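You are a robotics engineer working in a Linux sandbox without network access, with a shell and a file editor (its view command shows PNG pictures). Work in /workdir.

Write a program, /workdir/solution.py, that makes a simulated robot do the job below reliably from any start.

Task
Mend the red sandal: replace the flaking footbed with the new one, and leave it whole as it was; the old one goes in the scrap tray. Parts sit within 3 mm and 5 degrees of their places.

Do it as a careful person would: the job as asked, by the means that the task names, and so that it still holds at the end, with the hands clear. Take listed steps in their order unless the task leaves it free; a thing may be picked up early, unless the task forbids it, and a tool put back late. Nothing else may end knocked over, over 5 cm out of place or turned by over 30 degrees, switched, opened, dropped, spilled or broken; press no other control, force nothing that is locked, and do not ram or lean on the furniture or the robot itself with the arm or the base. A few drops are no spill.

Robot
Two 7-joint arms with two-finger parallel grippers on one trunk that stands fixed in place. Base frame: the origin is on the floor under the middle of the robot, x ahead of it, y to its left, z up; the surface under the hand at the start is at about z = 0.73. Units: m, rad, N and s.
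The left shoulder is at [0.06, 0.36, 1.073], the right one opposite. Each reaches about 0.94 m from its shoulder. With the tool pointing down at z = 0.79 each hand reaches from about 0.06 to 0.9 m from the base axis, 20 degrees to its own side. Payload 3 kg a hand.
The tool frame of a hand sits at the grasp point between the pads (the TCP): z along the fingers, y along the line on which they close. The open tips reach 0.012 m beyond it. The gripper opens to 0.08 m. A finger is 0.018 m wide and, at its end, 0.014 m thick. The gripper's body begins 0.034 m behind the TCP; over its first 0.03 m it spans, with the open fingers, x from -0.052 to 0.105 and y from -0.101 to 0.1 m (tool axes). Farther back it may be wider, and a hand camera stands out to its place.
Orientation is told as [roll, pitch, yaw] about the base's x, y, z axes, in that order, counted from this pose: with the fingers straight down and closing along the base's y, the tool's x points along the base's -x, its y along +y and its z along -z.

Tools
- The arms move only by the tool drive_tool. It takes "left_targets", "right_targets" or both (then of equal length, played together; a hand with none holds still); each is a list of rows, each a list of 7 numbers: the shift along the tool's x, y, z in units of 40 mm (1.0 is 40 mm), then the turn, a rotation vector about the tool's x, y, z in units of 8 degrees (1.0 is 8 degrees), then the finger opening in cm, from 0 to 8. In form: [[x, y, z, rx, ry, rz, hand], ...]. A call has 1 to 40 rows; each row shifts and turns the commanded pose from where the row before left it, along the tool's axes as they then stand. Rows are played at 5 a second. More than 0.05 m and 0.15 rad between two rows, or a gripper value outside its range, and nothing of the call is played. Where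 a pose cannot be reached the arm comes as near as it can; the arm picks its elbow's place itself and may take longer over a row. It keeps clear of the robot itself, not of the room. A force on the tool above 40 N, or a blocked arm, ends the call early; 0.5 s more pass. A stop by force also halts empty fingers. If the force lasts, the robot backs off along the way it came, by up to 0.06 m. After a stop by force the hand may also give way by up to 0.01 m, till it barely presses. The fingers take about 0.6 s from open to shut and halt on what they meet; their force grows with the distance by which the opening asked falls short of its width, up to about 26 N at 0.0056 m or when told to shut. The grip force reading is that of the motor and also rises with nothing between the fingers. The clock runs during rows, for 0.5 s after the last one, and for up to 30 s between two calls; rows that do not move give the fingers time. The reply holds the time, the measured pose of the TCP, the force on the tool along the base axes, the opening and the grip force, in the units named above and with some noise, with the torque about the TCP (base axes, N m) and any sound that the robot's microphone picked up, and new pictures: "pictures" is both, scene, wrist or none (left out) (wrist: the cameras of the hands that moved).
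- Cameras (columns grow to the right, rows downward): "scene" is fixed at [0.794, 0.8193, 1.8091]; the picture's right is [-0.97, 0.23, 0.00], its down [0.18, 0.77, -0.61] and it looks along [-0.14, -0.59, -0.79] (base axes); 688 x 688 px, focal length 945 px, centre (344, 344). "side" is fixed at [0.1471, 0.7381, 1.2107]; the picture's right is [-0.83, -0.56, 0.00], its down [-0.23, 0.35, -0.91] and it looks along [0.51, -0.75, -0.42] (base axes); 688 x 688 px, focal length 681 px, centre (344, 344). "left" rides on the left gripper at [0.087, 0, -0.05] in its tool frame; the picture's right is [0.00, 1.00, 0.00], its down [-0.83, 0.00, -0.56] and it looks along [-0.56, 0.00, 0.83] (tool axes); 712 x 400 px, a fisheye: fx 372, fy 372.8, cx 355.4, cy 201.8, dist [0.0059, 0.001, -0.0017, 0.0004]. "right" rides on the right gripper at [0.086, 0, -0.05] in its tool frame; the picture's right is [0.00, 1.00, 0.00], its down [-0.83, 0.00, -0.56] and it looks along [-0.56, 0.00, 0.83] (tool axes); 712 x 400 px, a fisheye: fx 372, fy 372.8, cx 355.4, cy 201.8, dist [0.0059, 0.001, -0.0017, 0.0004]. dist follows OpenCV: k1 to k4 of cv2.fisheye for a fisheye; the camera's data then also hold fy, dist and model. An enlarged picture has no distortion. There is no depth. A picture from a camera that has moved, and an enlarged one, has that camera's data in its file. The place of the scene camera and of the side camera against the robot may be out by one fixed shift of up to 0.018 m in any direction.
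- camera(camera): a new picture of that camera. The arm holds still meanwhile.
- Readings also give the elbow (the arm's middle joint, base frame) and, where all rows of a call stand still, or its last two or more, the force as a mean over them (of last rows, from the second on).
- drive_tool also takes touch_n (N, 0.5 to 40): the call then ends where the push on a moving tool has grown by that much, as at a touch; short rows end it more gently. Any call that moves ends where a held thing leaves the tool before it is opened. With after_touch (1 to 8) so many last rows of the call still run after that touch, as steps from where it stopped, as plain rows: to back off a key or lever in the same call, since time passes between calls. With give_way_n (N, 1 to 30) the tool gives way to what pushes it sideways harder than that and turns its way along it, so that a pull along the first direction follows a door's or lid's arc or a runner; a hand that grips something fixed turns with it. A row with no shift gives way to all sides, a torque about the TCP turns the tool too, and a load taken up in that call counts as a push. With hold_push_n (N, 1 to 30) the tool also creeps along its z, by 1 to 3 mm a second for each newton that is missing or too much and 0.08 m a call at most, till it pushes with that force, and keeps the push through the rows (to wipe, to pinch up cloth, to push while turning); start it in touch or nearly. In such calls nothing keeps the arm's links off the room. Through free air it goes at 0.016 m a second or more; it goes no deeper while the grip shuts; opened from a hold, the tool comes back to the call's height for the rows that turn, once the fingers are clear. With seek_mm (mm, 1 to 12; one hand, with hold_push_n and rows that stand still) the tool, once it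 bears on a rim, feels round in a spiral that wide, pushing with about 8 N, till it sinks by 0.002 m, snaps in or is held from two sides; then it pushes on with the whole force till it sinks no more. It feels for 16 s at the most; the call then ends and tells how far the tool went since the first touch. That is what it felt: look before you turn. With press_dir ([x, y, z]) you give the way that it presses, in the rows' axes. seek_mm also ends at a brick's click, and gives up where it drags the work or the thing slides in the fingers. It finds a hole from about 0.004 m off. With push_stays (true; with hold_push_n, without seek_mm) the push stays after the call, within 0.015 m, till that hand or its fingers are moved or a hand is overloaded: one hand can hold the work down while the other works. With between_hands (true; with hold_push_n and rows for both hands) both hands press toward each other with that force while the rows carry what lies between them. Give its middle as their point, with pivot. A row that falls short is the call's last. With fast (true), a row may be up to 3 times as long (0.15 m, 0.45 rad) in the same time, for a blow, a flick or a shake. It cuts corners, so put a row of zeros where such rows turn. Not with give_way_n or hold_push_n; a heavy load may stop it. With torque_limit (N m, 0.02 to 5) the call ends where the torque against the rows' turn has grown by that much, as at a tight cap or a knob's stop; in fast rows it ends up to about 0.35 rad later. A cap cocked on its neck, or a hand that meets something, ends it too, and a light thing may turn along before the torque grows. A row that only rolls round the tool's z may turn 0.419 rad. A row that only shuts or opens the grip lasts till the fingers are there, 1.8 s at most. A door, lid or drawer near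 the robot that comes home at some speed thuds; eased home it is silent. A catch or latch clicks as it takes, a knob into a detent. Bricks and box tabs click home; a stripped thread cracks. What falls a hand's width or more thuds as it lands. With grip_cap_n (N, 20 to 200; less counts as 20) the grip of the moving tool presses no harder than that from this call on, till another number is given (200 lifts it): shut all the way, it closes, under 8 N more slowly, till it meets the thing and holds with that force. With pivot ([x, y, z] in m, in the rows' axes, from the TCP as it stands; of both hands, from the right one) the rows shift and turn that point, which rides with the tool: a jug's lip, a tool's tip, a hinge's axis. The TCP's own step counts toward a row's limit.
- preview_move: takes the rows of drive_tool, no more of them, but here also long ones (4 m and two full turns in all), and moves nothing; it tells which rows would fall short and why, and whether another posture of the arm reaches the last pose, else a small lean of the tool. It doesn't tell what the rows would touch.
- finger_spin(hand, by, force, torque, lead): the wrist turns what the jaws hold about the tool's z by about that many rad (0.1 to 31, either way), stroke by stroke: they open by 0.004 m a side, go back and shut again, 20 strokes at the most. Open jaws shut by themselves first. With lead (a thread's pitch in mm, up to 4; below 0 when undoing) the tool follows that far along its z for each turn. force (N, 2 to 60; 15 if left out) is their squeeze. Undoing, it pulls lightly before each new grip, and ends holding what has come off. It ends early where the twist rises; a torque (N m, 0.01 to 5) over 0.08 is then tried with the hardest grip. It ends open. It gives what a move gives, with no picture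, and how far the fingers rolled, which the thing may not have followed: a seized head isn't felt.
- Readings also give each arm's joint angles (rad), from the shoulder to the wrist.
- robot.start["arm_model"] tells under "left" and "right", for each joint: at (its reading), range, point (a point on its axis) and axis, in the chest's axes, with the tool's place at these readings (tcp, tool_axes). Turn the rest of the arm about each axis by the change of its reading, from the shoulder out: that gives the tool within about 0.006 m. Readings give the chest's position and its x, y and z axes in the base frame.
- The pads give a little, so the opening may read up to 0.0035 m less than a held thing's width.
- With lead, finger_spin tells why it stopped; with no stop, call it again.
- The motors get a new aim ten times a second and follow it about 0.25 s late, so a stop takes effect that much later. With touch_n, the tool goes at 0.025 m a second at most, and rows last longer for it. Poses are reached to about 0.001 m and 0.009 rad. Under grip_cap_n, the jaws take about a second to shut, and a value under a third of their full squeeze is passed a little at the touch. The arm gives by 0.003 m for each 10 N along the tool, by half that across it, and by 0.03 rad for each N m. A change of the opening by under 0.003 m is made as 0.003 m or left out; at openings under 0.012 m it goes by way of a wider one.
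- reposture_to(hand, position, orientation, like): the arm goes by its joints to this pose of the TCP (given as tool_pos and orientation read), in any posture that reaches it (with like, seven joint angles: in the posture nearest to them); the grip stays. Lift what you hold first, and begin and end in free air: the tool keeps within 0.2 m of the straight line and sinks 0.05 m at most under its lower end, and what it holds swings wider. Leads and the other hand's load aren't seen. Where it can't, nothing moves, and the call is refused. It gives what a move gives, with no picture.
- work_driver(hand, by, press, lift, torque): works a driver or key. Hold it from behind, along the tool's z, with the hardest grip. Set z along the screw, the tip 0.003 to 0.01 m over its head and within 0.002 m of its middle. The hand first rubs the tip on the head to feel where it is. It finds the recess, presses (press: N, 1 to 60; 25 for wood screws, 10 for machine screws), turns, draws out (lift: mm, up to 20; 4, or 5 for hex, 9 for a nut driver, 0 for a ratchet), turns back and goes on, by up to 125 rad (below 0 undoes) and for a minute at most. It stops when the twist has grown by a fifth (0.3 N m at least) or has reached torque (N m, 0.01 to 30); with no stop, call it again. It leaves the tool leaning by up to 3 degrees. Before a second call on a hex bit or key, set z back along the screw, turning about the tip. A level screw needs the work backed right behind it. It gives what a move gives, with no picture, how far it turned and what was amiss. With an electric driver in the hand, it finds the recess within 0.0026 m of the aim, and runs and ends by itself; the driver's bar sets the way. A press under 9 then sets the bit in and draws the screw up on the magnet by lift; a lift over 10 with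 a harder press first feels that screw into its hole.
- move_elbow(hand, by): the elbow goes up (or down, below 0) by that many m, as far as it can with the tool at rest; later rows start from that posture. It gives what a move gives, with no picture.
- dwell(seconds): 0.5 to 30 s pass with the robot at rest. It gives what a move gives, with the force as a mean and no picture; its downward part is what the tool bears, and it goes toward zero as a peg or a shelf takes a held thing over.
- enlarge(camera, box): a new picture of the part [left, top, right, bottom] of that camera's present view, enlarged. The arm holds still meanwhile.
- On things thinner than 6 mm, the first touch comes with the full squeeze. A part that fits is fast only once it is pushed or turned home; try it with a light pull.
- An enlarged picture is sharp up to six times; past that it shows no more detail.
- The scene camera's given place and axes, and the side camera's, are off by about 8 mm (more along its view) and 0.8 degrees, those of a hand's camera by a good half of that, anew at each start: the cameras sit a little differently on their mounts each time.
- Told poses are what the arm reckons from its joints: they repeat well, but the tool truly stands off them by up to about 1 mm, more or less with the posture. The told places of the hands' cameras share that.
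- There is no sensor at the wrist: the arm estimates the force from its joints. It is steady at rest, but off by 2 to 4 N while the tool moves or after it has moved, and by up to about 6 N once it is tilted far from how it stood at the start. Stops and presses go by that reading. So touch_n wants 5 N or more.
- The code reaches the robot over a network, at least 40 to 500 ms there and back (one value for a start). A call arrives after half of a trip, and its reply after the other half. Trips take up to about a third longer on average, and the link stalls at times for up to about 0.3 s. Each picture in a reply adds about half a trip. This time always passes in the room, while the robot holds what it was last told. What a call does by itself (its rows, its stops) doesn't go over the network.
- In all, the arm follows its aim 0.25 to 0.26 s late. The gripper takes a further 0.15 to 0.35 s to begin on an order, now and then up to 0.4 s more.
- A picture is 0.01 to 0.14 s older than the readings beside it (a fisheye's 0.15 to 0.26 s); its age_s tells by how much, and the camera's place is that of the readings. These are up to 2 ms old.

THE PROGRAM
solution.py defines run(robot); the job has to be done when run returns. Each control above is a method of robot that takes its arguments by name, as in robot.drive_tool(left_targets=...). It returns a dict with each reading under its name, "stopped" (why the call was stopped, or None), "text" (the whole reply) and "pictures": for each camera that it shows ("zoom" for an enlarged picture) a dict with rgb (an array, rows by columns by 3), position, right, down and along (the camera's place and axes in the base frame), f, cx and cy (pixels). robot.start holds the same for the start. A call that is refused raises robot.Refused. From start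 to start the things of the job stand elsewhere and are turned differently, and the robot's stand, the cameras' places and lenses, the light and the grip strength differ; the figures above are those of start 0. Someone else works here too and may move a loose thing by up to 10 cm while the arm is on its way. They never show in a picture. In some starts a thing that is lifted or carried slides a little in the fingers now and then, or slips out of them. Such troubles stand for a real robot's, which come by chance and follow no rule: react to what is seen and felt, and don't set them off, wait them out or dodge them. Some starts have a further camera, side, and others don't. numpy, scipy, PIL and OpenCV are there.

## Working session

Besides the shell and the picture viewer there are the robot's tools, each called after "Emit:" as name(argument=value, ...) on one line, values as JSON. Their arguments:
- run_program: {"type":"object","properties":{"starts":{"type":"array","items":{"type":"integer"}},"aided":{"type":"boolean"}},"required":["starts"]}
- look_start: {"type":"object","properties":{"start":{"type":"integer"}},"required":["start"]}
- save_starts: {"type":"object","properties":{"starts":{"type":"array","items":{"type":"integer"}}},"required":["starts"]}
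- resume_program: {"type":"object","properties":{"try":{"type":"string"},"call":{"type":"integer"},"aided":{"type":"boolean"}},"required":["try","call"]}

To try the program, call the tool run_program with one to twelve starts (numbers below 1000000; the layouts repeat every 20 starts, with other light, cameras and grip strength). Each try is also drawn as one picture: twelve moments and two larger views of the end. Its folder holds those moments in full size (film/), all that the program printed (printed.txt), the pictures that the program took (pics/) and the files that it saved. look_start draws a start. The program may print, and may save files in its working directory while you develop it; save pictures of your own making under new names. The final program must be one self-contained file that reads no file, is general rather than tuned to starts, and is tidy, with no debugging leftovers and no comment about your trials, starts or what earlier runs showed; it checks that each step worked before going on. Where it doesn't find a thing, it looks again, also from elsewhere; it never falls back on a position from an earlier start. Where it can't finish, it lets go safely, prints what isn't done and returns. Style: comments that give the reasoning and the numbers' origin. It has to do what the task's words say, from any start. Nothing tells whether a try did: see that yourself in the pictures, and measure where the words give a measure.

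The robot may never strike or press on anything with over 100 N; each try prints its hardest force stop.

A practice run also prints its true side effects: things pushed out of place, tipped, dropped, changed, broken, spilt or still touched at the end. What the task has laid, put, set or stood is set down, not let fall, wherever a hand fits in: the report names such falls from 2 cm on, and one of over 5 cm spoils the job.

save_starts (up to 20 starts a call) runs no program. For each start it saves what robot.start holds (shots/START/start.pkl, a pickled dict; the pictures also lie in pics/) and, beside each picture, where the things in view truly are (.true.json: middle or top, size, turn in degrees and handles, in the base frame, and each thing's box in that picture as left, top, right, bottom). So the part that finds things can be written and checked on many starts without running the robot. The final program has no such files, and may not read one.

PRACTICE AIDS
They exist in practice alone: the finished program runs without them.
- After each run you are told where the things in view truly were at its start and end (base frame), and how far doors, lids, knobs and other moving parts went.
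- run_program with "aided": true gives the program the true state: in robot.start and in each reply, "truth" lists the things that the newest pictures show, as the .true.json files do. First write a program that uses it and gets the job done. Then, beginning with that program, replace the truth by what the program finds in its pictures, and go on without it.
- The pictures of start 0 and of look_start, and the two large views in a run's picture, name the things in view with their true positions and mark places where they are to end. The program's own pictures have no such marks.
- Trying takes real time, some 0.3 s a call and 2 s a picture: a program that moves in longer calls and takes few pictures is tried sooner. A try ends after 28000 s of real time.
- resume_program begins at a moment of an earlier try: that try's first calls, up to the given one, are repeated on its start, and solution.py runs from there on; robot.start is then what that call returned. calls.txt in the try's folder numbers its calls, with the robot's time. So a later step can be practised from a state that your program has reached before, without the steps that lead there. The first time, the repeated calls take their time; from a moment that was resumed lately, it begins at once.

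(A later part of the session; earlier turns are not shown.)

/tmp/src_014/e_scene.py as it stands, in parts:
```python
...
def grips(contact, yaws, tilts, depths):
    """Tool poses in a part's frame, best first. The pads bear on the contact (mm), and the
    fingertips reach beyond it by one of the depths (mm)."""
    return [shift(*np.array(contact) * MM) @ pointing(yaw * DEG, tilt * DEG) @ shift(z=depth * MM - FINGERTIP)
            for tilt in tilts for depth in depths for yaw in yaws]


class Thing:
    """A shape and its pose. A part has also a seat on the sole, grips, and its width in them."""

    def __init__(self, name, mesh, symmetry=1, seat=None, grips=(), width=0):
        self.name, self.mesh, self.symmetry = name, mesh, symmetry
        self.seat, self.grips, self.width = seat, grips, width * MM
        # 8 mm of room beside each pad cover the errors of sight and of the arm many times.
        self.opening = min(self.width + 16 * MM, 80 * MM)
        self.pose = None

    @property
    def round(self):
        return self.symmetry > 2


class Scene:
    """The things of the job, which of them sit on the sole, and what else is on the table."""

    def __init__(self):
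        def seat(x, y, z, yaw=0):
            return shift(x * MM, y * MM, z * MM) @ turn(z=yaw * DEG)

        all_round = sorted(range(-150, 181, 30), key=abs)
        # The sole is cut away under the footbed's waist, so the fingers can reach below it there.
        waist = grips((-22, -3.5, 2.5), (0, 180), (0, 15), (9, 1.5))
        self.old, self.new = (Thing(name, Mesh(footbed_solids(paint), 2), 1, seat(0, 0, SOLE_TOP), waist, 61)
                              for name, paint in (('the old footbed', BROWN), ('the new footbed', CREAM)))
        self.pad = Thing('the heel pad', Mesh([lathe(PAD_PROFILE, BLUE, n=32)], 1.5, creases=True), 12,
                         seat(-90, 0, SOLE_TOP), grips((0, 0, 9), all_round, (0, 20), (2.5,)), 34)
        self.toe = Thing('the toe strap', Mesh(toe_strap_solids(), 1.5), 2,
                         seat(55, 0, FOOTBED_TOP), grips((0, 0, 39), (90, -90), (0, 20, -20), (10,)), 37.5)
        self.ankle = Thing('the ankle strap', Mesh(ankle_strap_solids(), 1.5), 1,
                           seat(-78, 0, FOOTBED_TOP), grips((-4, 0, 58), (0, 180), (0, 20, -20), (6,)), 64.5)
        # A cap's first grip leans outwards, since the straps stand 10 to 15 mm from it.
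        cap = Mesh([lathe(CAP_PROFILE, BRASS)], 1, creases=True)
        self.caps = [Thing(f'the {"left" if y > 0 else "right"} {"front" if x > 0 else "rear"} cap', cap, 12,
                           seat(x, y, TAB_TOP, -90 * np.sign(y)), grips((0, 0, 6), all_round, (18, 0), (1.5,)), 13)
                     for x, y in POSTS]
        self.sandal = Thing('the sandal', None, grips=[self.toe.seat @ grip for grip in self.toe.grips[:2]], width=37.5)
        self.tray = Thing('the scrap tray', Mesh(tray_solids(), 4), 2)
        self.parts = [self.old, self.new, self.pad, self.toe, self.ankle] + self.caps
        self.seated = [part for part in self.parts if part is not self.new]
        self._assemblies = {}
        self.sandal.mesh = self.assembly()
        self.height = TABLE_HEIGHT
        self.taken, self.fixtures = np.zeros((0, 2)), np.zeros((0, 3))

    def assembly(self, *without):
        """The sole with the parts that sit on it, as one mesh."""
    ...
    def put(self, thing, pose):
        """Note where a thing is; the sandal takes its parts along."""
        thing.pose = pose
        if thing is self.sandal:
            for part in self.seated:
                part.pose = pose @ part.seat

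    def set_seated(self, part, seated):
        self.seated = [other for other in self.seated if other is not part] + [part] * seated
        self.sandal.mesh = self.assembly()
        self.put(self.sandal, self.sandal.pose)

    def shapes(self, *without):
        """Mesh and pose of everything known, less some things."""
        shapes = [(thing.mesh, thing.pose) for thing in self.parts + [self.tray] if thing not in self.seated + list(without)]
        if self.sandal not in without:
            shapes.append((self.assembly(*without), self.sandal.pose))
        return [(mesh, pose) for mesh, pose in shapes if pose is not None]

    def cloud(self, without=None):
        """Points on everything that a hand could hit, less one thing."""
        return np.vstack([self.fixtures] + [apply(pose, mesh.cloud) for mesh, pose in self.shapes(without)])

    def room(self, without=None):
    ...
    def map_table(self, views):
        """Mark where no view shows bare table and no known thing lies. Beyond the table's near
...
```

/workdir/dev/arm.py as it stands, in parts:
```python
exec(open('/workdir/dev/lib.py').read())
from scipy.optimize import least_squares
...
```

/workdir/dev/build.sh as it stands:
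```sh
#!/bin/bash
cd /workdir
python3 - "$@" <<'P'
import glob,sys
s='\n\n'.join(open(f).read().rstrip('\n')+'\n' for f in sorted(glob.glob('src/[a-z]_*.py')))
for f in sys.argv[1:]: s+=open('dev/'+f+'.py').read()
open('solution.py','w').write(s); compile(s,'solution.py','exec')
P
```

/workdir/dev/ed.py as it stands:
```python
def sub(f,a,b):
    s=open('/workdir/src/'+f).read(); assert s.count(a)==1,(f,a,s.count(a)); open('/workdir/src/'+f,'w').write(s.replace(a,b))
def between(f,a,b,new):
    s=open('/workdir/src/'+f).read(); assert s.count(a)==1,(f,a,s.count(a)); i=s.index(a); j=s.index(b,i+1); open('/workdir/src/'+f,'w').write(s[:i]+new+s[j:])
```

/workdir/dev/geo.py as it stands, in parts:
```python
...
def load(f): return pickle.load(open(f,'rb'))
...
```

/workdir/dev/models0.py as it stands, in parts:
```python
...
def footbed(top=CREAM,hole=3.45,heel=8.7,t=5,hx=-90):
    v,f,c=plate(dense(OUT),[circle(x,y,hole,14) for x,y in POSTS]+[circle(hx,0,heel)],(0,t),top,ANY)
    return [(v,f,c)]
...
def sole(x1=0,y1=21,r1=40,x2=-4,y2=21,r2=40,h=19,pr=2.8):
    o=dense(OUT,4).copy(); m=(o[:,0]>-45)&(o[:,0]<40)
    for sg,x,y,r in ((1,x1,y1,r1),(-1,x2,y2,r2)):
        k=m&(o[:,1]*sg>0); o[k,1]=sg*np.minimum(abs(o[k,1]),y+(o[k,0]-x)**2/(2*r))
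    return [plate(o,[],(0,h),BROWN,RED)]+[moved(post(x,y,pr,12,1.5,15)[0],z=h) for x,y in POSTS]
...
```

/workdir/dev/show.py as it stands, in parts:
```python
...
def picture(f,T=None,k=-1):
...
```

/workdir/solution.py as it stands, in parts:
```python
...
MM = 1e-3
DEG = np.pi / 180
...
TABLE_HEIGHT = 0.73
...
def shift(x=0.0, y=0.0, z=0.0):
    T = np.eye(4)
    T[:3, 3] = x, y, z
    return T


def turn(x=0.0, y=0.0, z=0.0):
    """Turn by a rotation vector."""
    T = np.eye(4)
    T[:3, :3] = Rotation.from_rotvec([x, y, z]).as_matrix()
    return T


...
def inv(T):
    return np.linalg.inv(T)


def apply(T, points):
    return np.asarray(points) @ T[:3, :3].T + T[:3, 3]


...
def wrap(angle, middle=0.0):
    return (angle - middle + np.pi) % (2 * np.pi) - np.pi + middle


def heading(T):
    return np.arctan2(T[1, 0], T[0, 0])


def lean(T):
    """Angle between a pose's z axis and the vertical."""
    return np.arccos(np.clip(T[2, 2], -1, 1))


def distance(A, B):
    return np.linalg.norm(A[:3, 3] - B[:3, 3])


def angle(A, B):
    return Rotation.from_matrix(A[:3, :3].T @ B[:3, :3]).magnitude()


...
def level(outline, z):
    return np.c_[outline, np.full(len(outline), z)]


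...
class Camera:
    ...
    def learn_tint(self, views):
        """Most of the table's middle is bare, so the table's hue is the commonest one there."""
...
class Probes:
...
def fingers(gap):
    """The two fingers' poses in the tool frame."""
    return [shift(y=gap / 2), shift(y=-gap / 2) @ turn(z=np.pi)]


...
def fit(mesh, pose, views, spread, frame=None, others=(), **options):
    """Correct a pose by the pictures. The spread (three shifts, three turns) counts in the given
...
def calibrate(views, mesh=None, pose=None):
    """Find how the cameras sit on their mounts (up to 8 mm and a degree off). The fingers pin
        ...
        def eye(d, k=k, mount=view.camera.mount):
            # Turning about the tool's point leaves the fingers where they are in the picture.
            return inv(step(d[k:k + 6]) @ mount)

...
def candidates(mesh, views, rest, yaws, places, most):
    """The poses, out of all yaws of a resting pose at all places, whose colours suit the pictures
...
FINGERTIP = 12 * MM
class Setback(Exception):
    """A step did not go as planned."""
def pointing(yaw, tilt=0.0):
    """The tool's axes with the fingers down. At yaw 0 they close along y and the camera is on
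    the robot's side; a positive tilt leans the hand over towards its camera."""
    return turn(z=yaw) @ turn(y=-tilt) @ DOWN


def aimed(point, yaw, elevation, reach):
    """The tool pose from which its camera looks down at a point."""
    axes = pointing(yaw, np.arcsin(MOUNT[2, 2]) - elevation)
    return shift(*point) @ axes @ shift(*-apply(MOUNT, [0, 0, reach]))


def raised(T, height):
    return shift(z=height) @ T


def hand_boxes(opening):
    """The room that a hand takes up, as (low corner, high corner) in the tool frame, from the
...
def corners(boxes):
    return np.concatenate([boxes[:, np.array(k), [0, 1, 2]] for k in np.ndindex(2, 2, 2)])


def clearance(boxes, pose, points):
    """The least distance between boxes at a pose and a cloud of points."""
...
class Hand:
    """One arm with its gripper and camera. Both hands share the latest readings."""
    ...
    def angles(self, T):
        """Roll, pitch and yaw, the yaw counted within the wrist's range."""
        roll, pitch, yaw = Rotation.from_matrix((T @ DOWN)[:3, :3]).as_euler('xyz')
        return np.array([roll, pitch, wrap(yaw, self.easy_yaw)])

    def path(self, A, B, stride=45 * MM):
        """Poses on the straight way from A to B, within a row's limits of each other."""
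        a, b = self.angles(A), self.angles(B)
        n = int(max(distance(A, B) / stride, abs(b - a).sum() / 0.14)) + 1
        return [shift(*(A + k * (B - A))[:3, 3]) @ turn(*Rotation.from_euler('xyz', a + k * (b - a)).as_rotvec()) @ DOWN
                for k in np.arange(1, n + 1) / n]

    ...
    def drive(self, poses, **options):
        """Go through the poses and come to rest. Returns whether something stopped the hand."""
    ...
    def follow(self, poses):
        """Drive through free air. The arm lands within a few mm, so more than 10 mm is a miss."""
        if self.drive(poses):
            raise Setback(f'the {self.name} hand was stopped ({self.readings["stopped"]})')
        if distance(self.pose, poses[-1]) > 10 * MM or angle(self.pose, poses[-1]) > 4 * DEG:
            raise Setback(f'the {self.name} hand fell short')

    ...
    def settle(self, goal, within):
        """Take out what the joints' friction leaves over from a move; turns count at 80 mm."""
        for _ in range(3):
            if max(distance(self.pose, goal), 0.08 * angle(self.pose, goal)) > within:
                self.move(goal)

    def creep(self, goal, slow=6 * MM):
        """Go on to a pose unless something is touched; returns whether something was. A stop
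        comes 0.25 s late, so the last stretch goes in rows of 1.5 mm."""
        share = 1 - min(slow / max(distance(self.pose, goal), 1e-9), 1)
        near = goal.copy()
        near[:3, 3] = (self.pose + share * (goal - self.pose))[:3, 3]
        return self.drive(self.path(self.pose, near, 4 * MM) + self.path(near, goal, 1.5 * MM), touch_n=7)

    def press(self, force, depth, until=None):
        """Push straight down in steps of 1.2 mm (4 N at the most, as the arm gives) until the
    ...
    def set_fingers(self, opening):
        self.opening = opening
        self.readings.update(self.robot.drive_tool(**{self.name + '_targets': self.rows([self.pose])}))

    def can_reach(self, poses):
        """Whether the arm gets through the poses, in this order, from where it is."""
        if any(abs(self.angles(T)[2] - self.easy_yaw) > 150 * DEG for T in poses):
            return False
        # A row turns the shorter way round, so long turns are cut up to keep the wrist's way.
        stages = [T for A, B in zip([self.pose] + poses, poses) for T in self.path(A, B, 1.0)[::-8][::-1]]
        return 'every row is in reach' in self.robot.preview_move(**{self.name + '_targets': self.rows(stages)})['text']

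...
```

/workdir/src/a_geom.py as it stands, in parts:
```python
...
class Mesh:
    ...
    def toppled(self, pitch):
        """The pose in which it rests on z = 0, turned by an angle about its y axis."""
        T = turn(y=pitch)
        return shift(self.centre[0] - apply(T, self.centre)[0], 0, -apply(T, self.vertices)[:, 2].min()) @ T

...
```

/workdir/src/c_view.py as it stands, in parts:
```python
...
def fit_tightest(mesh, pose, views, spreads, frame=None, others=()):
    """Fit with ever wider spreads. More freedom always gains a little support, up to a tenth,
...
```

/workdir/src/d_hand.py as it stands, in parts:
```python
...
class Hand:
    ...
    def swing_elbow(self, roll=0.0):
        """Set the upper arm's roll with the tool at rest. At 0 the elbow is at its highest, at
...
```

```bash
cd /workdir; cat > /tmp/ed2.py <<'E'
import sys; sys.path.insert(0,'/workdir/dev')
from ed import *
between('e_scene.py','class Thing:','    @property\n    def round','''class Thing:
    """A shape and its pose. A part has also a seat on the sole, grips, its width in them (mm),
    and the angles about its y axis at which it may lie if it topples."""

    def __init__(self, name, mesh, symmetry=1, seat=None, grips=(), width=0, falls=()):
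        self.name, self.mesh, self.symmetry = name, mesh, symmetry
        self.seat, self.grips, self.width = seat, grips, width * MM
        self.rests = [np.eye(4)] + [mesh.toppled(fall * DEG) for fall in falls]
        # 8 mm of room beside each pad cover the errors of sight and of the arm many times.
        self.opening = min(self.width + 16 * MM, 80 * MM)
        self.pose, self.lost = None, False

    @property
    def centre(self):
        return apply(self.pose, self.mesh.centre)

''')
sub('e_scene.py','''grips((0, 0, 9), all_round, (0, 20), (2.5,)), 34)''','''grips((0, 0, 9), all_round, (0, 20), (2.5,)), 34, (90, 180))''')
sub('e_scene.py','''(0, 20, -20), (10,)), 37.5)''','''(0, 20, -20), (10,)), 37.5, (84,))''')
sub('e_scene.py','''(0, 20, -20), (6,)), 64.5)''','''(0, 20, -20), (6,)), 64.5, (80, -90))''')
sub('e_scene.py','''grips((0, 0, 6), all_round, (18, 0), (1.5,)), 13)''','''grips((0, 0, 6), all_round, (18, 0), (1.5,)), 13, (90, 180))''')
sub('e_scene.py','''        # The sole is cut away under the footbed's waist, so the fingers can reach below it there.
''','''        # Sole and stand are cut away under a footbed's waist, so the fingers can reach below it
        # there. The shallow grip is for a footbed that lies flat on the table.
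''')
sub('e_scene.py','''        self.height = TABLE_HEIGHT
''','''        self.height = TABLE_HEIGHT
        # The new footbed's first pose. The stand under it stays there and is no wider.
        self.stand = None
''')
sub('e_scene.py','''        thing.pose = pose
''','''        thing.pose, thing.lost = pose, False
''')
sub('e_scene.py','''        return np.vstack([self.fixtures] + [apply(pose, mesh.cloud) for mesh, pose in self.shapes(without)])
''','''        stand = [] if self.stand is None else [(self.new.mesh, raised(self.stand, -5 * MM))]
        return np.vstack([self.fixtures] + [apply(pose, mesh.cloud) for mesh, pose in self.shapes(without) + stand])
''')
sub('e_scene.py','''    def shapes(self, *without):''','''    def misfit(self, part):
        """How far a part is from its seat: a distance and an angle."""
        seat = self.sandal.pose @ part.seat
        return distance(part.pose, seat), lean(inv(seat) @ part.pose) if part.round else angle(part.pose, seat)

    def sits_right(self, part):
        """The task allows 3 mm and 5 degrees; 1 mm and 2 degrees of that go to the measurement."""
        off, turned = self.misfit(part)
        return off < 2 * MM and turned < 3 * DEG

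    def is_fast(self, part):
        """Whether a part is a cap so far down on its post that it may have clicked."""
        return part in self.caps and self.misfit(part)[0] < 4 * MM

    def is_scrapped(self):
        """Whether the old footbed lies flat, all of it inside the tray's rim and below it."""
        points = apply(inv(self.tray.pose) @ self.old.pose, self.old.mesh.vertices)
        return (abs(points) < np.array([147, 90, 25]) * MM).all()

    def shapes(self, *without):''')
E
python3 /tmp/ed2.py
cat > src/f_job.py <<'E'
# ---------------------------------------------------------------------------------------------
# The job
# ---------------------------------------------------------------------------------------------

# From 70 mm back along the fingers, a gripping place lies in the middle of the hand's picture.
BACK = shift(z=-70 * MM)
# A mesh at its true pose has about half of its outline on edges, a misplaced one under a third.
SEEN, SURE = 0.3, 0.42
# Spreads, shifts then turns. A thing that lies flat is sought this far around where it was:
FLAT = np.array([3 * MM, 3 * MM, 0.7 * MM, 0.15 * DEG, 0.15 * DEG, 2 * DEG])
# In the tool frame, a part sits about as it was gripped, or it has slid between the pads
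# and turned about the line that joins them; in the other ways they keep it.
FIRM = np.array([1 * MM, 0.7 * MM, 0.1 * MM, 0.7 * DEG, 1 * DEG, 1 * DEG])
SLID = np.array([3 * MM, 0.7 * MM, 4 * MM, 0.7 * DEG, 4 * DEG, 1 * DEG])
# Points across the top of the tray, which keep a leaning hand's camera from dipping into it.
TRAY_LID = level(np.mgrid[-0.15:0.151:0.015, -0.09:0.091:0.015].reshape(2, -1).T, 0.035)
NOTHING = np.zeros((0, 3))
ATTEMPTS = 6


class Job:
    def __init__(self, robot):
        readings = dict(robot.start)
        self.hands = self.left, self.right = Hand(robot, readings, 'left'), Hand(robot, readings, 'right')
        self.scene = Scene()
        self.setbacks = Setback, robot.Refused
        self.random = np.random.default_rng(0)
        # How often the present step has failed, and where the sandal stood at first.
        self.attempt, self.home = 0, None

    def other(self, hand):
        return self.right if hand is self.left else self.left

    # ----- getting about

    def is_clear(self, pose, cloud, opening, margin=1.5 * MM):
        """Whether a hand at a pose keeps off the table and off the points of a cloud."""
        boxes = hand_boxes(opening)
        return apply(pose, corners(boxes))[:, 2].min() > self.scene.height and clearance(boxes, pose, cloud) > margin

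    def travel(self, hand, goal, land=True):
        """Go up, across and, to land, down to a pose. The way is no higher than it takes to
        pass everything: what slips out of the fingers then has the least way to fall."""
        other = self.other(hand)
        shell = np.concatenate([np.linspace(*corners(box[None]).reshape(2, 4, 3), 8) for box in hand_boxes(other.opening)])
        cloud = np.vstack([self.scene.cloud(hand.load), apply(other.pose, shell.reshape(-1, 3))])
        boxes = hand_boxes(max(hand.opening, hand.gap))
        if hand.load:
            held = apply(hand.hold, hand.load.mesh.vertices)
            boxes = np.concatenate([boxes, [[held.min(0), held.max(0)]]])
        start, margin = hand.pose, (7 if hand.load else 15) * MM
        for height in min(start[2, 3], goal[2, 3]) + 0.004 * np.arange(36) ** 1.3:
            A, B = (raised(T, max(height - T[2, 3], 0)) for T in (start, goal))
            if all(clearance(boxes, T, cloud) > margin for T in [A] + hand.path(A, B, 15 * MM)):
                return hand.move(A, B, goal if land else B)
        raise Setback(f'the {hand.name} hand finds no clear way')

    def rest(self, hand):
        """Take an idle hand up and to its own side. At this reach the upper arm stands upright,
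        so that the elbow stays over the shoulder whatever its roll."""
        home = shift(0.57, hand.side * 0.34, TABLE_HEIGHT + 0.28) @ pointing(hand.easy_yaw)
        if distance(hand.pose, home) > 0.02:
            self.travel(hand, home)
            hand.swing_elbow()

    # ----- seeing

    def look(self, hand, thing=None):
        """Views from where the hand is, with a closer one of a thing that is small."""
        if hand.load:
            self.scene.put(hand.load, hand.pose @ hand.hold)
        return hand.look(thing.mesh, thing.pose) if thing else hand.look()

    def survey(self):
        """Pictures of the whole table from 0.42 m. The hands stay above 1.03 m, over the
        leaflet, and apart. The fingers hide other spots each time, and others at each attempt."""
        views = []
        for hand in self.hands:
            yaw = -hand.side * (self.attempt % 3) * 20 * DEG
            for x, y, elevation in ((0.82, 0.18, 70), (0.62, 0.32, 85), (0.40, 0.24, 85)) if not hand.load else ():
                self.travel(hand, aimed([x, hand.side * y, TABLE_HEIGHT], yaw, elevation * DEG, 0.42))
                views += hand.look()
        return views

    def look_around(self, hand, thing):
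        """Views of a thing from 0.28 m and from three sides, as far as the hand gets there."""
        views = []
        self.rest(self.other(hand))
        for yaw in np.array([45, -45, -135]) + (self.attempt % 3 and self.random.uniform(-30, 30)):
            pose = aimed(thing.centre, hand.side * yaw * DEG, 70 * DEG, 0.28)
            if self.is_clear(pose, self.scene.cloud(), hand.opening, 0.02) and hand.can_reach([pose]):
                self.travel(hand, pose)
                hand.swing_elbow()
                views += self.look(hand, thing)
        return views

    def detect(self, thing, views, heights, reach=np.inf, loose=False):
        """Search pictures for a thing that lies at about one of the heights over the table and
        within reach of where it was. A loose one may lie askew or have toppled. Returns the best
        pose and its support."""
        scene, mesh = self.scene, thing.mesh
        pitch = np.clip(mesh.radius / 8, 4 * MM, 15 * MM)
        places = np.mgrid[0.2:1.0:pitch, -0.7:0.7:pitch].reshape(2, -1).T
        if reach < np.inf:
            places = places[np.linalg.norm(places - thing.pose[:2, 3], axis=1) < reach + pitch]
        for twin in scene.caps if thing in scene.caps else ():
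            if twin is not thing:
                places = places[np.linalg.norm(places - twin.centre[:2], axis=1) > 10 * MM]
        places = np.vstack([level(places, scene.height + height) for height in heights])
        if thing.round:
            # It makes much the same spot however it lies, which spares the search elsewhere.
            spots = [pose[:3, 3] for _, pose in candidates(mesh, views, np.eye(4), [0], places, 5)]
            places = places[cKDTree(spots).query(places)[0] < 12 * MM]
        stride = max(10 * DEG, pitch / mesh.radius)
        spreads = [np.array([pitch / 2, pitch / 2, 3 * MM, 0.1 * DEG, 0.1 * DEG, 0.4 * stride]),
                   np.array([pitch / 2, pitch / 2, 6 * MM, 6 * DEG, 6 * DEG, 0.4 * stride])][:1 + loose]
        guesses = [(0.0, scene.sandal.pose @ thing.seat)] * loose
        for rest in thing.rests:
            symmetry = thing.symmetry if abs(rest[2, 2]) > 0.99 else 1
            guesses += candidates(mesh, views, rest, np.arange(0, 2 * np.pi / symmetry, stride), places, 3)
        fits = [(*fit_tightest(mesh, pose, views, spreads, shift(*apply(pose, mesh.centre)), scene.shapes(thing) * loose), score)
                for score, pose in guesses]
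        pose, support, _ = max(fits, key=lambda f: f[1] + 0.2 * f[2] / len(views))
        if thing.pose is not None and lean(pose) < 45 * DEG:
            # Of the turns that look alike, it keeps the one nearest to what it had.
            pose = min((pose @ turn(z=2 * np.pi * k / thing.symmetry) for k in range(thing.symmetry)),
                       key=lambda T: abs(wrap(heading(T) - heading(thing.pose))))
        return pose, support

    def track(self, thing, views):
        """Correct a thing's pose by new views; a seated part goes with the whole sandal. The
        tray shows hardly more than its rim, which does not tell its height."""
        scene = self.scene
        thing = scene.sandal if thing in scene.seated else thing
        pose, spread = thing.pose, FLAT * [1, 1, 1, 1, 1, not thing.round]
        if thing is scene.tray:
            pose, spread = shift(*pose[:2, 3], scene.height) @ turn(z=heading(pose)), FLAT * [1, 1, 0, 0, 0, 1]
        pose, support = fit(thing.mesh, pose, views, spread, others=scene.shapes(thing))
        if support < SEEN:
            thing.lost = True
            raise Setback(f'{thing.name} is not where it was')
        scene.put(thing, pose)

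    def get_bearings(self, sandal):
        """Find the things, learn how the cameras sit, and map the table."""
        scene = self.scene
        views = self.survey()
        for hand in self.hands:
            own = [view for view in views if view.camera is hand.camera]
            hand.camera.learn_tint(own)
            calibrate(own)
        for thing, height in ((sandal, 0), (scene.tray, 0), (scene.new, 16 * MM)):
            pose, support = self.detect(thing, views, [height])
            if support < SEEN:
                raise Setback(f'{thing.name} is not to be seen')
            scene.put(thing, pose)
        scene.map_table(views)
        # Seen from opposite sides, an error in a camera's axes cannot pass for a shift.
        close = [view for hand in self.hands for view in self.look_around(hand, sandal)]
        pose, support = calibrate(close, sandal.mesh, sandal.pose) if len(close) > 3 else (None, 0)
        if support < SURE:
            raise Setback('the cameras do not agree on the sandal')
        scene.height = pose[2, 3]
        scene.put(sandal, shift(*pose[:3, 3]) @ turn(z=heading(pose)))
        self.track(scene.tray, views)
        self.track(scene.new, views)
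        self.home, scene.stand = sandal.pose, scene.new.pose

    # ----- gripping

    def choose(self, part, targets, grips, hands=None, avoid=NOTHING):
        """The first target, with the best hand and grip, for which the hand fits and reaches
        at both ends. At the target it also keeps off the points to avoid. Best is an early grip
        with 5 mm of room, a wrist far from its stops, and the hand on whose side the work is.
        If a step keeps failing, chance varies the choice."""
        cloud = self.scene.cloud(part)
        usable = [(0.1 * rank + (not self.is_clear(part.pose @ grip, cloud, part.opening, 5 * MM))
                   + (self.attempt > 1) * self.random.random(), grip)
                  for rank, grip in enumerate(grips) if self.is_clear(part.pose @ grip, cloud, part.opening)]
        cloud, previews = np.vstack([cloud, avoid]), 0
        for target in islice(targets, 600 if usable else 0):
            def cost(option):
                hand, rank, grip = option
                middle = (part.pose[1, 3] + target[1, 3]) / 2 - self.scene.sandal.pose[1, 3]
                twist = max(abs(hand.angles(T @ grip)[2] - hand.easy_yaw) for T in (part.pose, target))
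                return rank + 2 * max(twist - 100 * DEG, 0) + 20 * max(-hand.side * middle, 0)

            for hand, _, grip in sorted(((hand, *option) for hand in hands or self.hands for option in usable), key=cost):
                if previews < 40 and self.is_clear(target @ grip, cloud, part.opening):
                    previews += 1
                    self.rest(self.other(hand))
                    if hand.can_reach([part.pose @ grip @ BACK, part.pose @ grip, target @ grip]):
                        return hand, grip, target
        raise Setback(f'no grip on {part.name} serves')

    def take_hold(self, hand, part, grip):
        """Look at a part from above its grip, go down on it and shut the fingers. Where the
        other hand is to come close, the elbow goes out to make room for its forearm."""
        hand.opening = part.opening
        self.travel(hand, part.pose @ grip @ BACK)
        hand.swing_elbow(0.5 if self.scene.is_fast(part) else 0)
        self.track(part, self.look(hand, None if part in self.scene.seated else part))
        pose = part.pose @ grip
        hand.move(pose @ shift(z=-55 * MM))
        if hand.creep(pose):
            raise Setback(f'something is in the way at {part.name}')
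        hand.settle(pose, 0.8 * MM)
        hand.set_fingers(0)
        if abs(hand.gap - part.width) > 4 * MM:
            raise Setback(f'the fingers missed {part.name}')
        hand.load, hand.hold = part, inv(hand.pose) @ part.pose

    def hold_down(self, holder, cap):
        """Bear on the toe strap with shut fingertips, leaning away from the hand at the cap.
        The nearer to the cap, the less the sandal levers; this leaves 12 mm between the hands."""
        x, y = (0, -6) if cap.seat[0, 3] > 0 else (-7, 8)
        tilt = (35 + 6 * (self.attempt % 2)) * DEG
        spot = (self.scene.toe.pose @ shift(x * MM, -holder.side * y * MM, 41 * MM)
                @ pointing(-holder.side * 90 * DEG, tilt) @ shift(-9 * MM, 0, -FINGERTIP))
        holder.opening = 0
        self.travel(holder, spot @ BACK)
        holder.move(spot @ shift(z=-15 * MM))
        holder.move(raised(spot, 2 * MM), stride=4 * MM)
        if holder.press(9, 12 * MM) < 6:
            raise Setback('the sandal cannot be held down')

    def pick(self, part, targets, grips=None, avoid=NOTHING):
        """Grip a part and draw it straight up, 2 mm past the posts' tips; returns the hand and
        the target that it can bring the part to. A cap holds on with about 10 N, more than the
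        sandal weighs, so the other hand holds the sandal down meanwhile."""
        scene, fast = self.scene, self.scene.is_fast(part)
        if fast:
            hand, grip, target = self.choose(part, targets, part.grips[:1], [self.hands[int(part.seat[1, 3] < 0)]], avoid)
        else:
            hand, grip, target = self.choose(part, targets, grips or part.grips, None, avoid)
        self.take_hold(hand, part, grip)
        holder = self.other(hand)
        if fast:
            self.hold_down(holder, part)
        hand.move(raised(hand.pose, 17 * MM), stride=2 * MM)
        scene.set_seated(part, False)
        if fast:
            holder.move(holder.pose @ BACK)
            self.rest(holder)
        if abs(hand.gap - part.width) > 5 * MM:
            raise Setback(f'{part.name} slipped in the fingers')
        return hand, target

    def see_hold(self, hand, views):
        """Measure how the part sits in the fingers; returns whether it is seen there. The foam
        pad is squashed to their opening, which reads 1.4 mm less than the width they hold."""
        scene, part, tool = self.scene, hand.load, views[0].tool
        squash = np.diag([1, (hand.gap + 1.4 * MM) / (36 * MM) if part is scene.pad else 1, 1, 1])
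        for spreads in ((FIRM, SLID), (SLID, SLID * [3, 1, 2, 1, 4, 1])):
            pose, support = fit_tightest(part.mesh, tool @ squash @ hand.hold, views, spreads, tool @ squash,
                                         scene.shapes(part, scene.sandal))
            if support > SEEN:
                hand.hold = inv(tool @ squash) @ pose
                part.pose = tool @ hand.hold
                return True
        return False

    def let_go(self, hand):
        """Open, back off along the fingers and look at the part from there."""
        part = hand.load
        self.scene.put(part, hand.pose @ hand.hold)
        hand.load = None
        hand.set_fingers(part.opening)
        hand.move(hand.pose @ BACK, stride=15 * MM)
        return self.look(hand, part)

    # ----- moving parts

    def hover(self, hand, base, place):
        """Bring the held part over a place on the sandal or the tray, 7 mm higher than posts
        and rim, and measure both. The new footbed will hide the sole, so it stops short first."""
        part = hand.load

        def over():
            return raised(base.pose @ place, 41 * MM - place[2, 3]) @ inv(hand.hold)

        if part is self.scene.new:
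            self.travel(hand, shift(y=hand.side * 0.11) @ over(), land=False)
            views = self.look(hand)
            self.see_hold(hand, views)
            self.track(base, views)
        self.travel(hand, over())
        views = self.look(hand, part)
        if not self.see_hold(hand, views):
            raise Setback(f'{part.name} is not to be seen in the fingers')
        if part is not self.scene.new:
            self.track(base, views)
        if not self.is_clear(base.pose @ place @ inv(hand.hold), self.scene.cloud(part), part.opening, 0):
            raise Setback(f'{part.name} has slid too far in the fingers')
        hand.move(over())
        hand.settle(over(), 0.35 * MM)

    def free_places(self, part):
        """Poses on bare table with 30 mm of room around the part, the nearest first. A strap
        is too tall to pass a footbed over, so it keeps off the lane between tray and new footbed."""
        scene = self.scene
        room = scene.room(part)
        places = level(np.mgrid[0.28:0.8:0.015, -0.6:0.6:0.015].reshape(2, -1).T, scene.height)
        places = places[room(places) > 30 * MM]
        cost = np.linalg.norm(places - part.pose[:3, 3], axis=1)
        if part in (scene.toe, scene.ankle):
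            lane = np.linspace(scene.sandal.pose[:3, 3], [scene.tray.pose[:3, 3], scene.new.pose[:3, 3]], 30)
            cost += 4 * np.maximum(0.18 - cKDTree(lane.reshape(-1, 3)).query(places)[0], 0)
        upright = turn(z=heading(part.pose))
        outline = apply(upright, part.mesh.cloud[::len(part.mesh.cloud) // 100 + 1])
        for place in places[np.argsort(cost)]:
            if room(outline + place).min() > 30 * MM:
                for yaw in (0, 90, -90) if part.round else (0,):
                    yield shift(*place) @ upright @ turn(z=yaw * DEG)

    def tray_places(self, part):
        """Poses along the middle of the tray, the lesser turn first. The fingertips reach 6.5 mm
        below a footbed, so it is let go 9 mm over the tray's floor, which is 4 mm thick."""
        return sorted((self.scene.tray.pose @ shift(z=13 * MM) @ turn(z=yaw) for yaw in (0, np.pi)),
                      key=lambda T: angle(T, part.pose))

    def put_down(self, hand, target):
        """Lower the held part to 1 mm over a pose, or till it or the hand is about to touch."""
        part = hand.load

        def release():
            pose = raised(target, MM) @ inv(hand.hold)
            lowest = apply(pose, corners(hand_boxes(part.opening)))[:, 2].min()
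            return raised(pose, max(self.scene.height + MM - lowest, 0))

        self.travel(hand, raised(release(), 10 * MM))
        self.see_hold(hand, self.look(hand, part))
        hand.creep(release())
        views = self.let_go(hand)
        part.pose = target
        return views

    def set_aside(self, part):
        """Take a part off the sandal and stand it on the table."""
        hand, target = self.pick(part, self.free_places(part), avoid=apply(self.scene.tray.pose, TRAY_LID))
        self.track(part, self.put_down(hand, target))

    def scrap(self, part):
        """Lay the old footbed in the tray."""
        tray = self.scene.tray
        if self.scene.is_scrapped():
            return
        hand, target = self.pick(part, self.tray_places(part))
        place = inv(tray.pose) @ target
        self.hover(hand, tray, place)
        views = self.put_down(hand, tray.pose @ place)
        part.pose = tray.pose @ raised(place, -9 * MM)
        self.track(part, views)
        if not self.scene.is_scrapped():
            raise Setback(f'{part.name} does not lie in the tray')

    def put_on(self, part):
        """Lower a part onto its posts, or the pad into its hole; press a cap till it clicks."""
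        scene, sandal = self.scene, self.scene.sandal
        if part in scene.seated:
            return
        turns = sorted(wrap(np.arange(part.symmetry) * 2 * np.pi / part.symmetry), key=abs) if part.round else [0]
        hand, target = self.pick(part, [sandal.pose @ part.seat @ turn(z=a) for a in turns])
        place = inv(sandal.pose) @ target
        self.hover(hand, sandal, place)
        goal = sandal.pose @ place @ inv(hand.hold)
        if part in scene.caps:
            hand.sounds = ''
            hand.creep(raised(goal, 2.5 * MM))
            if distance(hand.pose, goal) > 5 * MM:
                raise Setback(f'{part.name} missed its post')
            force = hand.press(20, 12 * MM, until='snap')
            # The arm has given by 0.3 mm for each newton, and would jump when the fingers open.
            hand.move(raised(hand.pose, max(force, 0) * 0.3 * MM))
            if 'snap' not in hand.sounds:
                raise Setback(f'{part.name} did not click')
        else:
            hand.creep(goal)
            self.see_hold(hand, self.look(hand, part))
            if scene.misfit(part)[0] > 4 * MM:
                raise Setback(f'{part.name} does not go down on its seat')
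        views = self.let_go(hand)
        scene.set_seated(part, True)
        self.track(part, views)
        spread = np.array([1 * MM, 1 * MM, 1.5 * MM, 1.5 * DEG, 1.5 * DEG, 1 * DEG * (not part.round)])
        part.pose, support = fit(part.mesh, part.pose, views, spread, others=scene.shapes(part))
        good = support > SEEN and scene.sits_right(part)
        scene.put(sandal, sandal.pose)
        if not good:
            raise Setback(f'{part.name} does not seem to sit right')

    # ----- sliding the sandal

    def rooms(self, stations):
        """The room around the sandal at stations (x, y, yaw)."""
        sandal = self.scene.sandal
        outline = sandal.mesh.cloud[::25, :2] @ [1, 1j]
        points = outline * np.exp(1j * stations[..., 2:]) + stations[..., :1] + 1j * stations[..., 1:2]
        return self.scene.room(sandal)(np.stack([points.real, points.imag], -1)).min(-1)

    def route(self, goal):
        """Poses of the sandal on a way with one bend that keeps clear of everything."""
        pose = self.scene.sandal.pose
        start = np.array([*pose[:2, 3], heading(pose)])
        end = np.array([*goal[:2, 3], wrap(heading(goal), start[2])])
        bends = start + self.random.random((150, 3)) * (end - start) + self.random.normal(size=(150, 3)) * [0.04, 0.04, 0.1]
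        ways = np.concatenate([np.linspace(start, bends, 15), np.linspace(bends, end, 15)]).swapaxes(0, 1)
        rooms = self.rooms(ways)
        lengths = np.linalg.norm(np.diff(ways, axis=1) * [1, 1, 0.1], axis=2).sum(1)
        best = np.argmin(50 * (np.maximum(0.03 - rooms, 0) ** 2).sum(1) + 0.2 * lengths)
        if rooms[best].min() < min(8 * MM, rooms[best, [0, -1]].min() - MM):
            raise Setback('there is no clear way for the sandal')
        return [shift(x, y, pose[2, 3]) @ turn(z=yaw) for x, y, yaw in ways[best]]

    def slide(self, sandal, goal):
        """Guide the sandal over the table by its toe strap, without lifting it."""
        hand, grip, _ = self.choose(sandal, [goal], sandal.grips)
        self.take_hold(hand, sandal, grip)
        stages = [hand.pose] + [T @ inv(hand.hold) for T in self.route(goal)]
        hand.follow([T for A, B in zip(stages, stages[1:]) for T in hand.path(A, B, 12 * MM)])
        self.track(sandal, self.let_go(hand))

    def turn_to_work(self, sandal):
        """Toe away from the robot and near its middle, so that each hand has a side to itself."""
        stations = level(np.mgrid[0.44:0.7:0.01, -0.12:0.125:0.01].reshape(2, -1).T, 0)
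        merit = np.minimum(self.rooms(stations), 0.06) - 0.2 * np.hypot(stations[:, 0] - 0.5, stations[:, 1])
        self.slide(sandal, shift(*stations[merit.argmax(), :2], self.scene.height))

    def put_back(self, sandal):
        """Back to where it stood, unless someone has moved something there meanwhile."""
        if self.rooms(np.array([*self.home[:2, 3], heading(self.home)])) > 3 * MM:
            self.slide(sandal, self.home)

    # ----- setbacks

    def back_off(self, hand):
        """Free a hand of all but a part that it carries. A part that is down on its seat stays
        there, since a cap that has clicked unheard would take the sandal along."""
        scene, part = self.scene, hand.load
        if part:
            scene.put(part, hand.pose @ hand.hold)
            if hand.gap > 1.5 * MM and part is not scene.sandal and scene.misfit(part)[0] > 5 * MM:
                scene.set_seated(part, False)
                return
        hand.load = None
        if hand.opening == 0 and hand.gap > 1.5 * MM:
            hand.set_fingers(min(hand.gap + 16 * MM, 80 * MM))
        if hand.pose[2, 3] < scene.height + 0.12:
            hand.drive(hand.path(hand.pose, hand.pose @ BACK, 15 * MM))

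    def unload(self, hand):
        """Put a carried part down: a footbed on its stand or in the tray, others on the table."""
        scene, part = self.scene, hand.load
        self.rest(self.other(hand))
        cloud = scene.cloud(part)
        berths = [scene.stand] if part is scene.new else self.tray_places(part) if part is scene.old else []
        for target in berths + list(islice(self.free_places(part), 60)):
            pose = raised(target, 10 * MM) @ inv(hand.hold)
            if self.is_clear(pose, cloud, part.opening) and hand.can_reach([pose]):
                return self.put_down(hand, target)
        raise Setback(f'there is nowhere to put {part.name}')

    def find(self, thing):
        """Look for a thing within 0.16 m of where it was, since it may have been moved by 0.1 m
        or have fallen; failing that, all over the table. Then look at it closely. A part may lie
        on the table, the tray's floor or the stand, or on the sole and its posts."""
        scene, loose = self.scene, thing in self.scene.parts
        heights = (2 * MM, 24 * MM) if loose else (0,)

        def looks():
            views = []
            for hand in sorted(self.hands, key=lambda hand: -hand.side * thing.centre[1]):
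                if len(views) < 2 and not hand.load:
                    views += self.look_around(hand, thing)
            return views or self.survey()

        clicked = thing in scene.seated
        if loose:
            scene.set_seated(thing, False)
        views = looks()
        pose, support = self.detect(thing, views, heights, 0.16, loose)
        if support < SURE:
            pose, support = max((pose, support), self.detect(thing, views + self.survey(), heights, np.inf, loose),
                                key=lambda found: found[1])
        before = thing.pose
        scene.put(thing, pose)
        views = looks()
        pose, support = self.detect(thing, views, heights, 10 * MM, loose)
        scene.put(thing, pose if support > SEEN else before)
        if support < SEEN:
            thing.lost = True
            raise Setback(f'{thing.name} is not to be found')
        if loose and scene.misfit(thing)[0] < 10 * MM:
            self.track(scene.sandal, views)
            scene.set_seated(thing, scene.sits_right(thing) and (clicked or thing not in scene.caps))
        elif not loose:
            self.track(thing, views)

    def stand_up(self, part):
        """Turn a toppled part back about the line between the pads. Near the table the hand can
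        lean 20 degrees towards its camera and 40 away from it, so a lying part comes to within
        30 degrees of upright, and settles on its base from there."""
        fall = np.arctan2(-part.pose[2, 0], part.pose[2, 2])
        ways = [shift(*part.mesh.centre) @ turn(y=-fall) @ grip for grip in grips((0, 0, 0), (0, 180), (-40, 20), (0,))]
        tipped = part.mesh.toppled(fall - np.clip(fall, -60 * DEG, 60 * DEG))
        hand, target = self.pick(part, (raised(place, 2 * MM) @ tipped for place in self.free_places(part)), ways)
        self.put_down(hand, target)
        self.find(part)

    def recover(self, thing):
        """Get both hands free and learn again where the sandal and a thing are."""
        scene = self.scene
        for hand in sorted(self.hands, key=lambda hand: hand.load is not None):
            self.back_off(hand)
        if self.home is None:
            return
        scene.sandal.lost |= thing is scene.sandal or thing in scene.seated
        for base in (scene.sandal, scene.tray):
            if base.lost:
                self.find(base)
        for hand in self.hands:
            if hand.load:
                self.unload(hand)
        if thing is not scene.sandal:
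            self.find(thing)
            for _ in range(3):
                if lean(thing.pose) > 50 * DEG:
                    self.stand_up(thing)

    # ----- the whole

    def insist(self, action, thing):
        """Do a step, and after a setback recover and repeat it. Returns whether it got done."""
        for self.attempt in range(ATTEMPTS):
            try:
                if self.attempt:
                    self.recover(thing)
                action(thing)
                return True
            except self.setbacks as setback:
                print(f'Setback: {setback}.')
        return False

    def clear_hands(self):
        """Put down what is held and take both hands away, as far as that can be done."""
        for move in (self.back_off, lambda hand: hand.load and self.unload(hand), self.rest):
            for hand in self.hands:
                with suppress(*self.setbacks):
                    move(hand)

    def mend(self):
        """The caps hold the straps, and the pad's peg goes through the footbed into the sole."""
        scene = self.scene
        steps = ([('find', self.get_bearings, scene.sandal), ('turn', self.turn_to_work, scene.sandal)]
                 + [('take off', self.set_aside, part) for part in scene.caps + [scene.ankle, scene.toe, scene.pad]]
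                 + [('throw out', self.scrap, scene.old)]
                 + [('put on', self.put_on, part) for part in [scene.new, scene.pad, scene.toe, scene.ankle] + scene.caps[::-1]]
                 + [('put back', self.put_back, scene.sandal)])
        while steps and self.insist(*steps[0][1:]):
            steps.pop(0)
        self.clear_hands()
        print('Not done: ' + ', '.join(f'{verb} {thing.name}' for verb, _, thing in steps) if steps else 'Done.')


def run(robot):
    Job(robot).mend()
E
dev/build.sh && python3 -m pyflakes solution.py 2>/dev/null | head; awk 'length>130' solution.py | wc -l
```

```text
0
```

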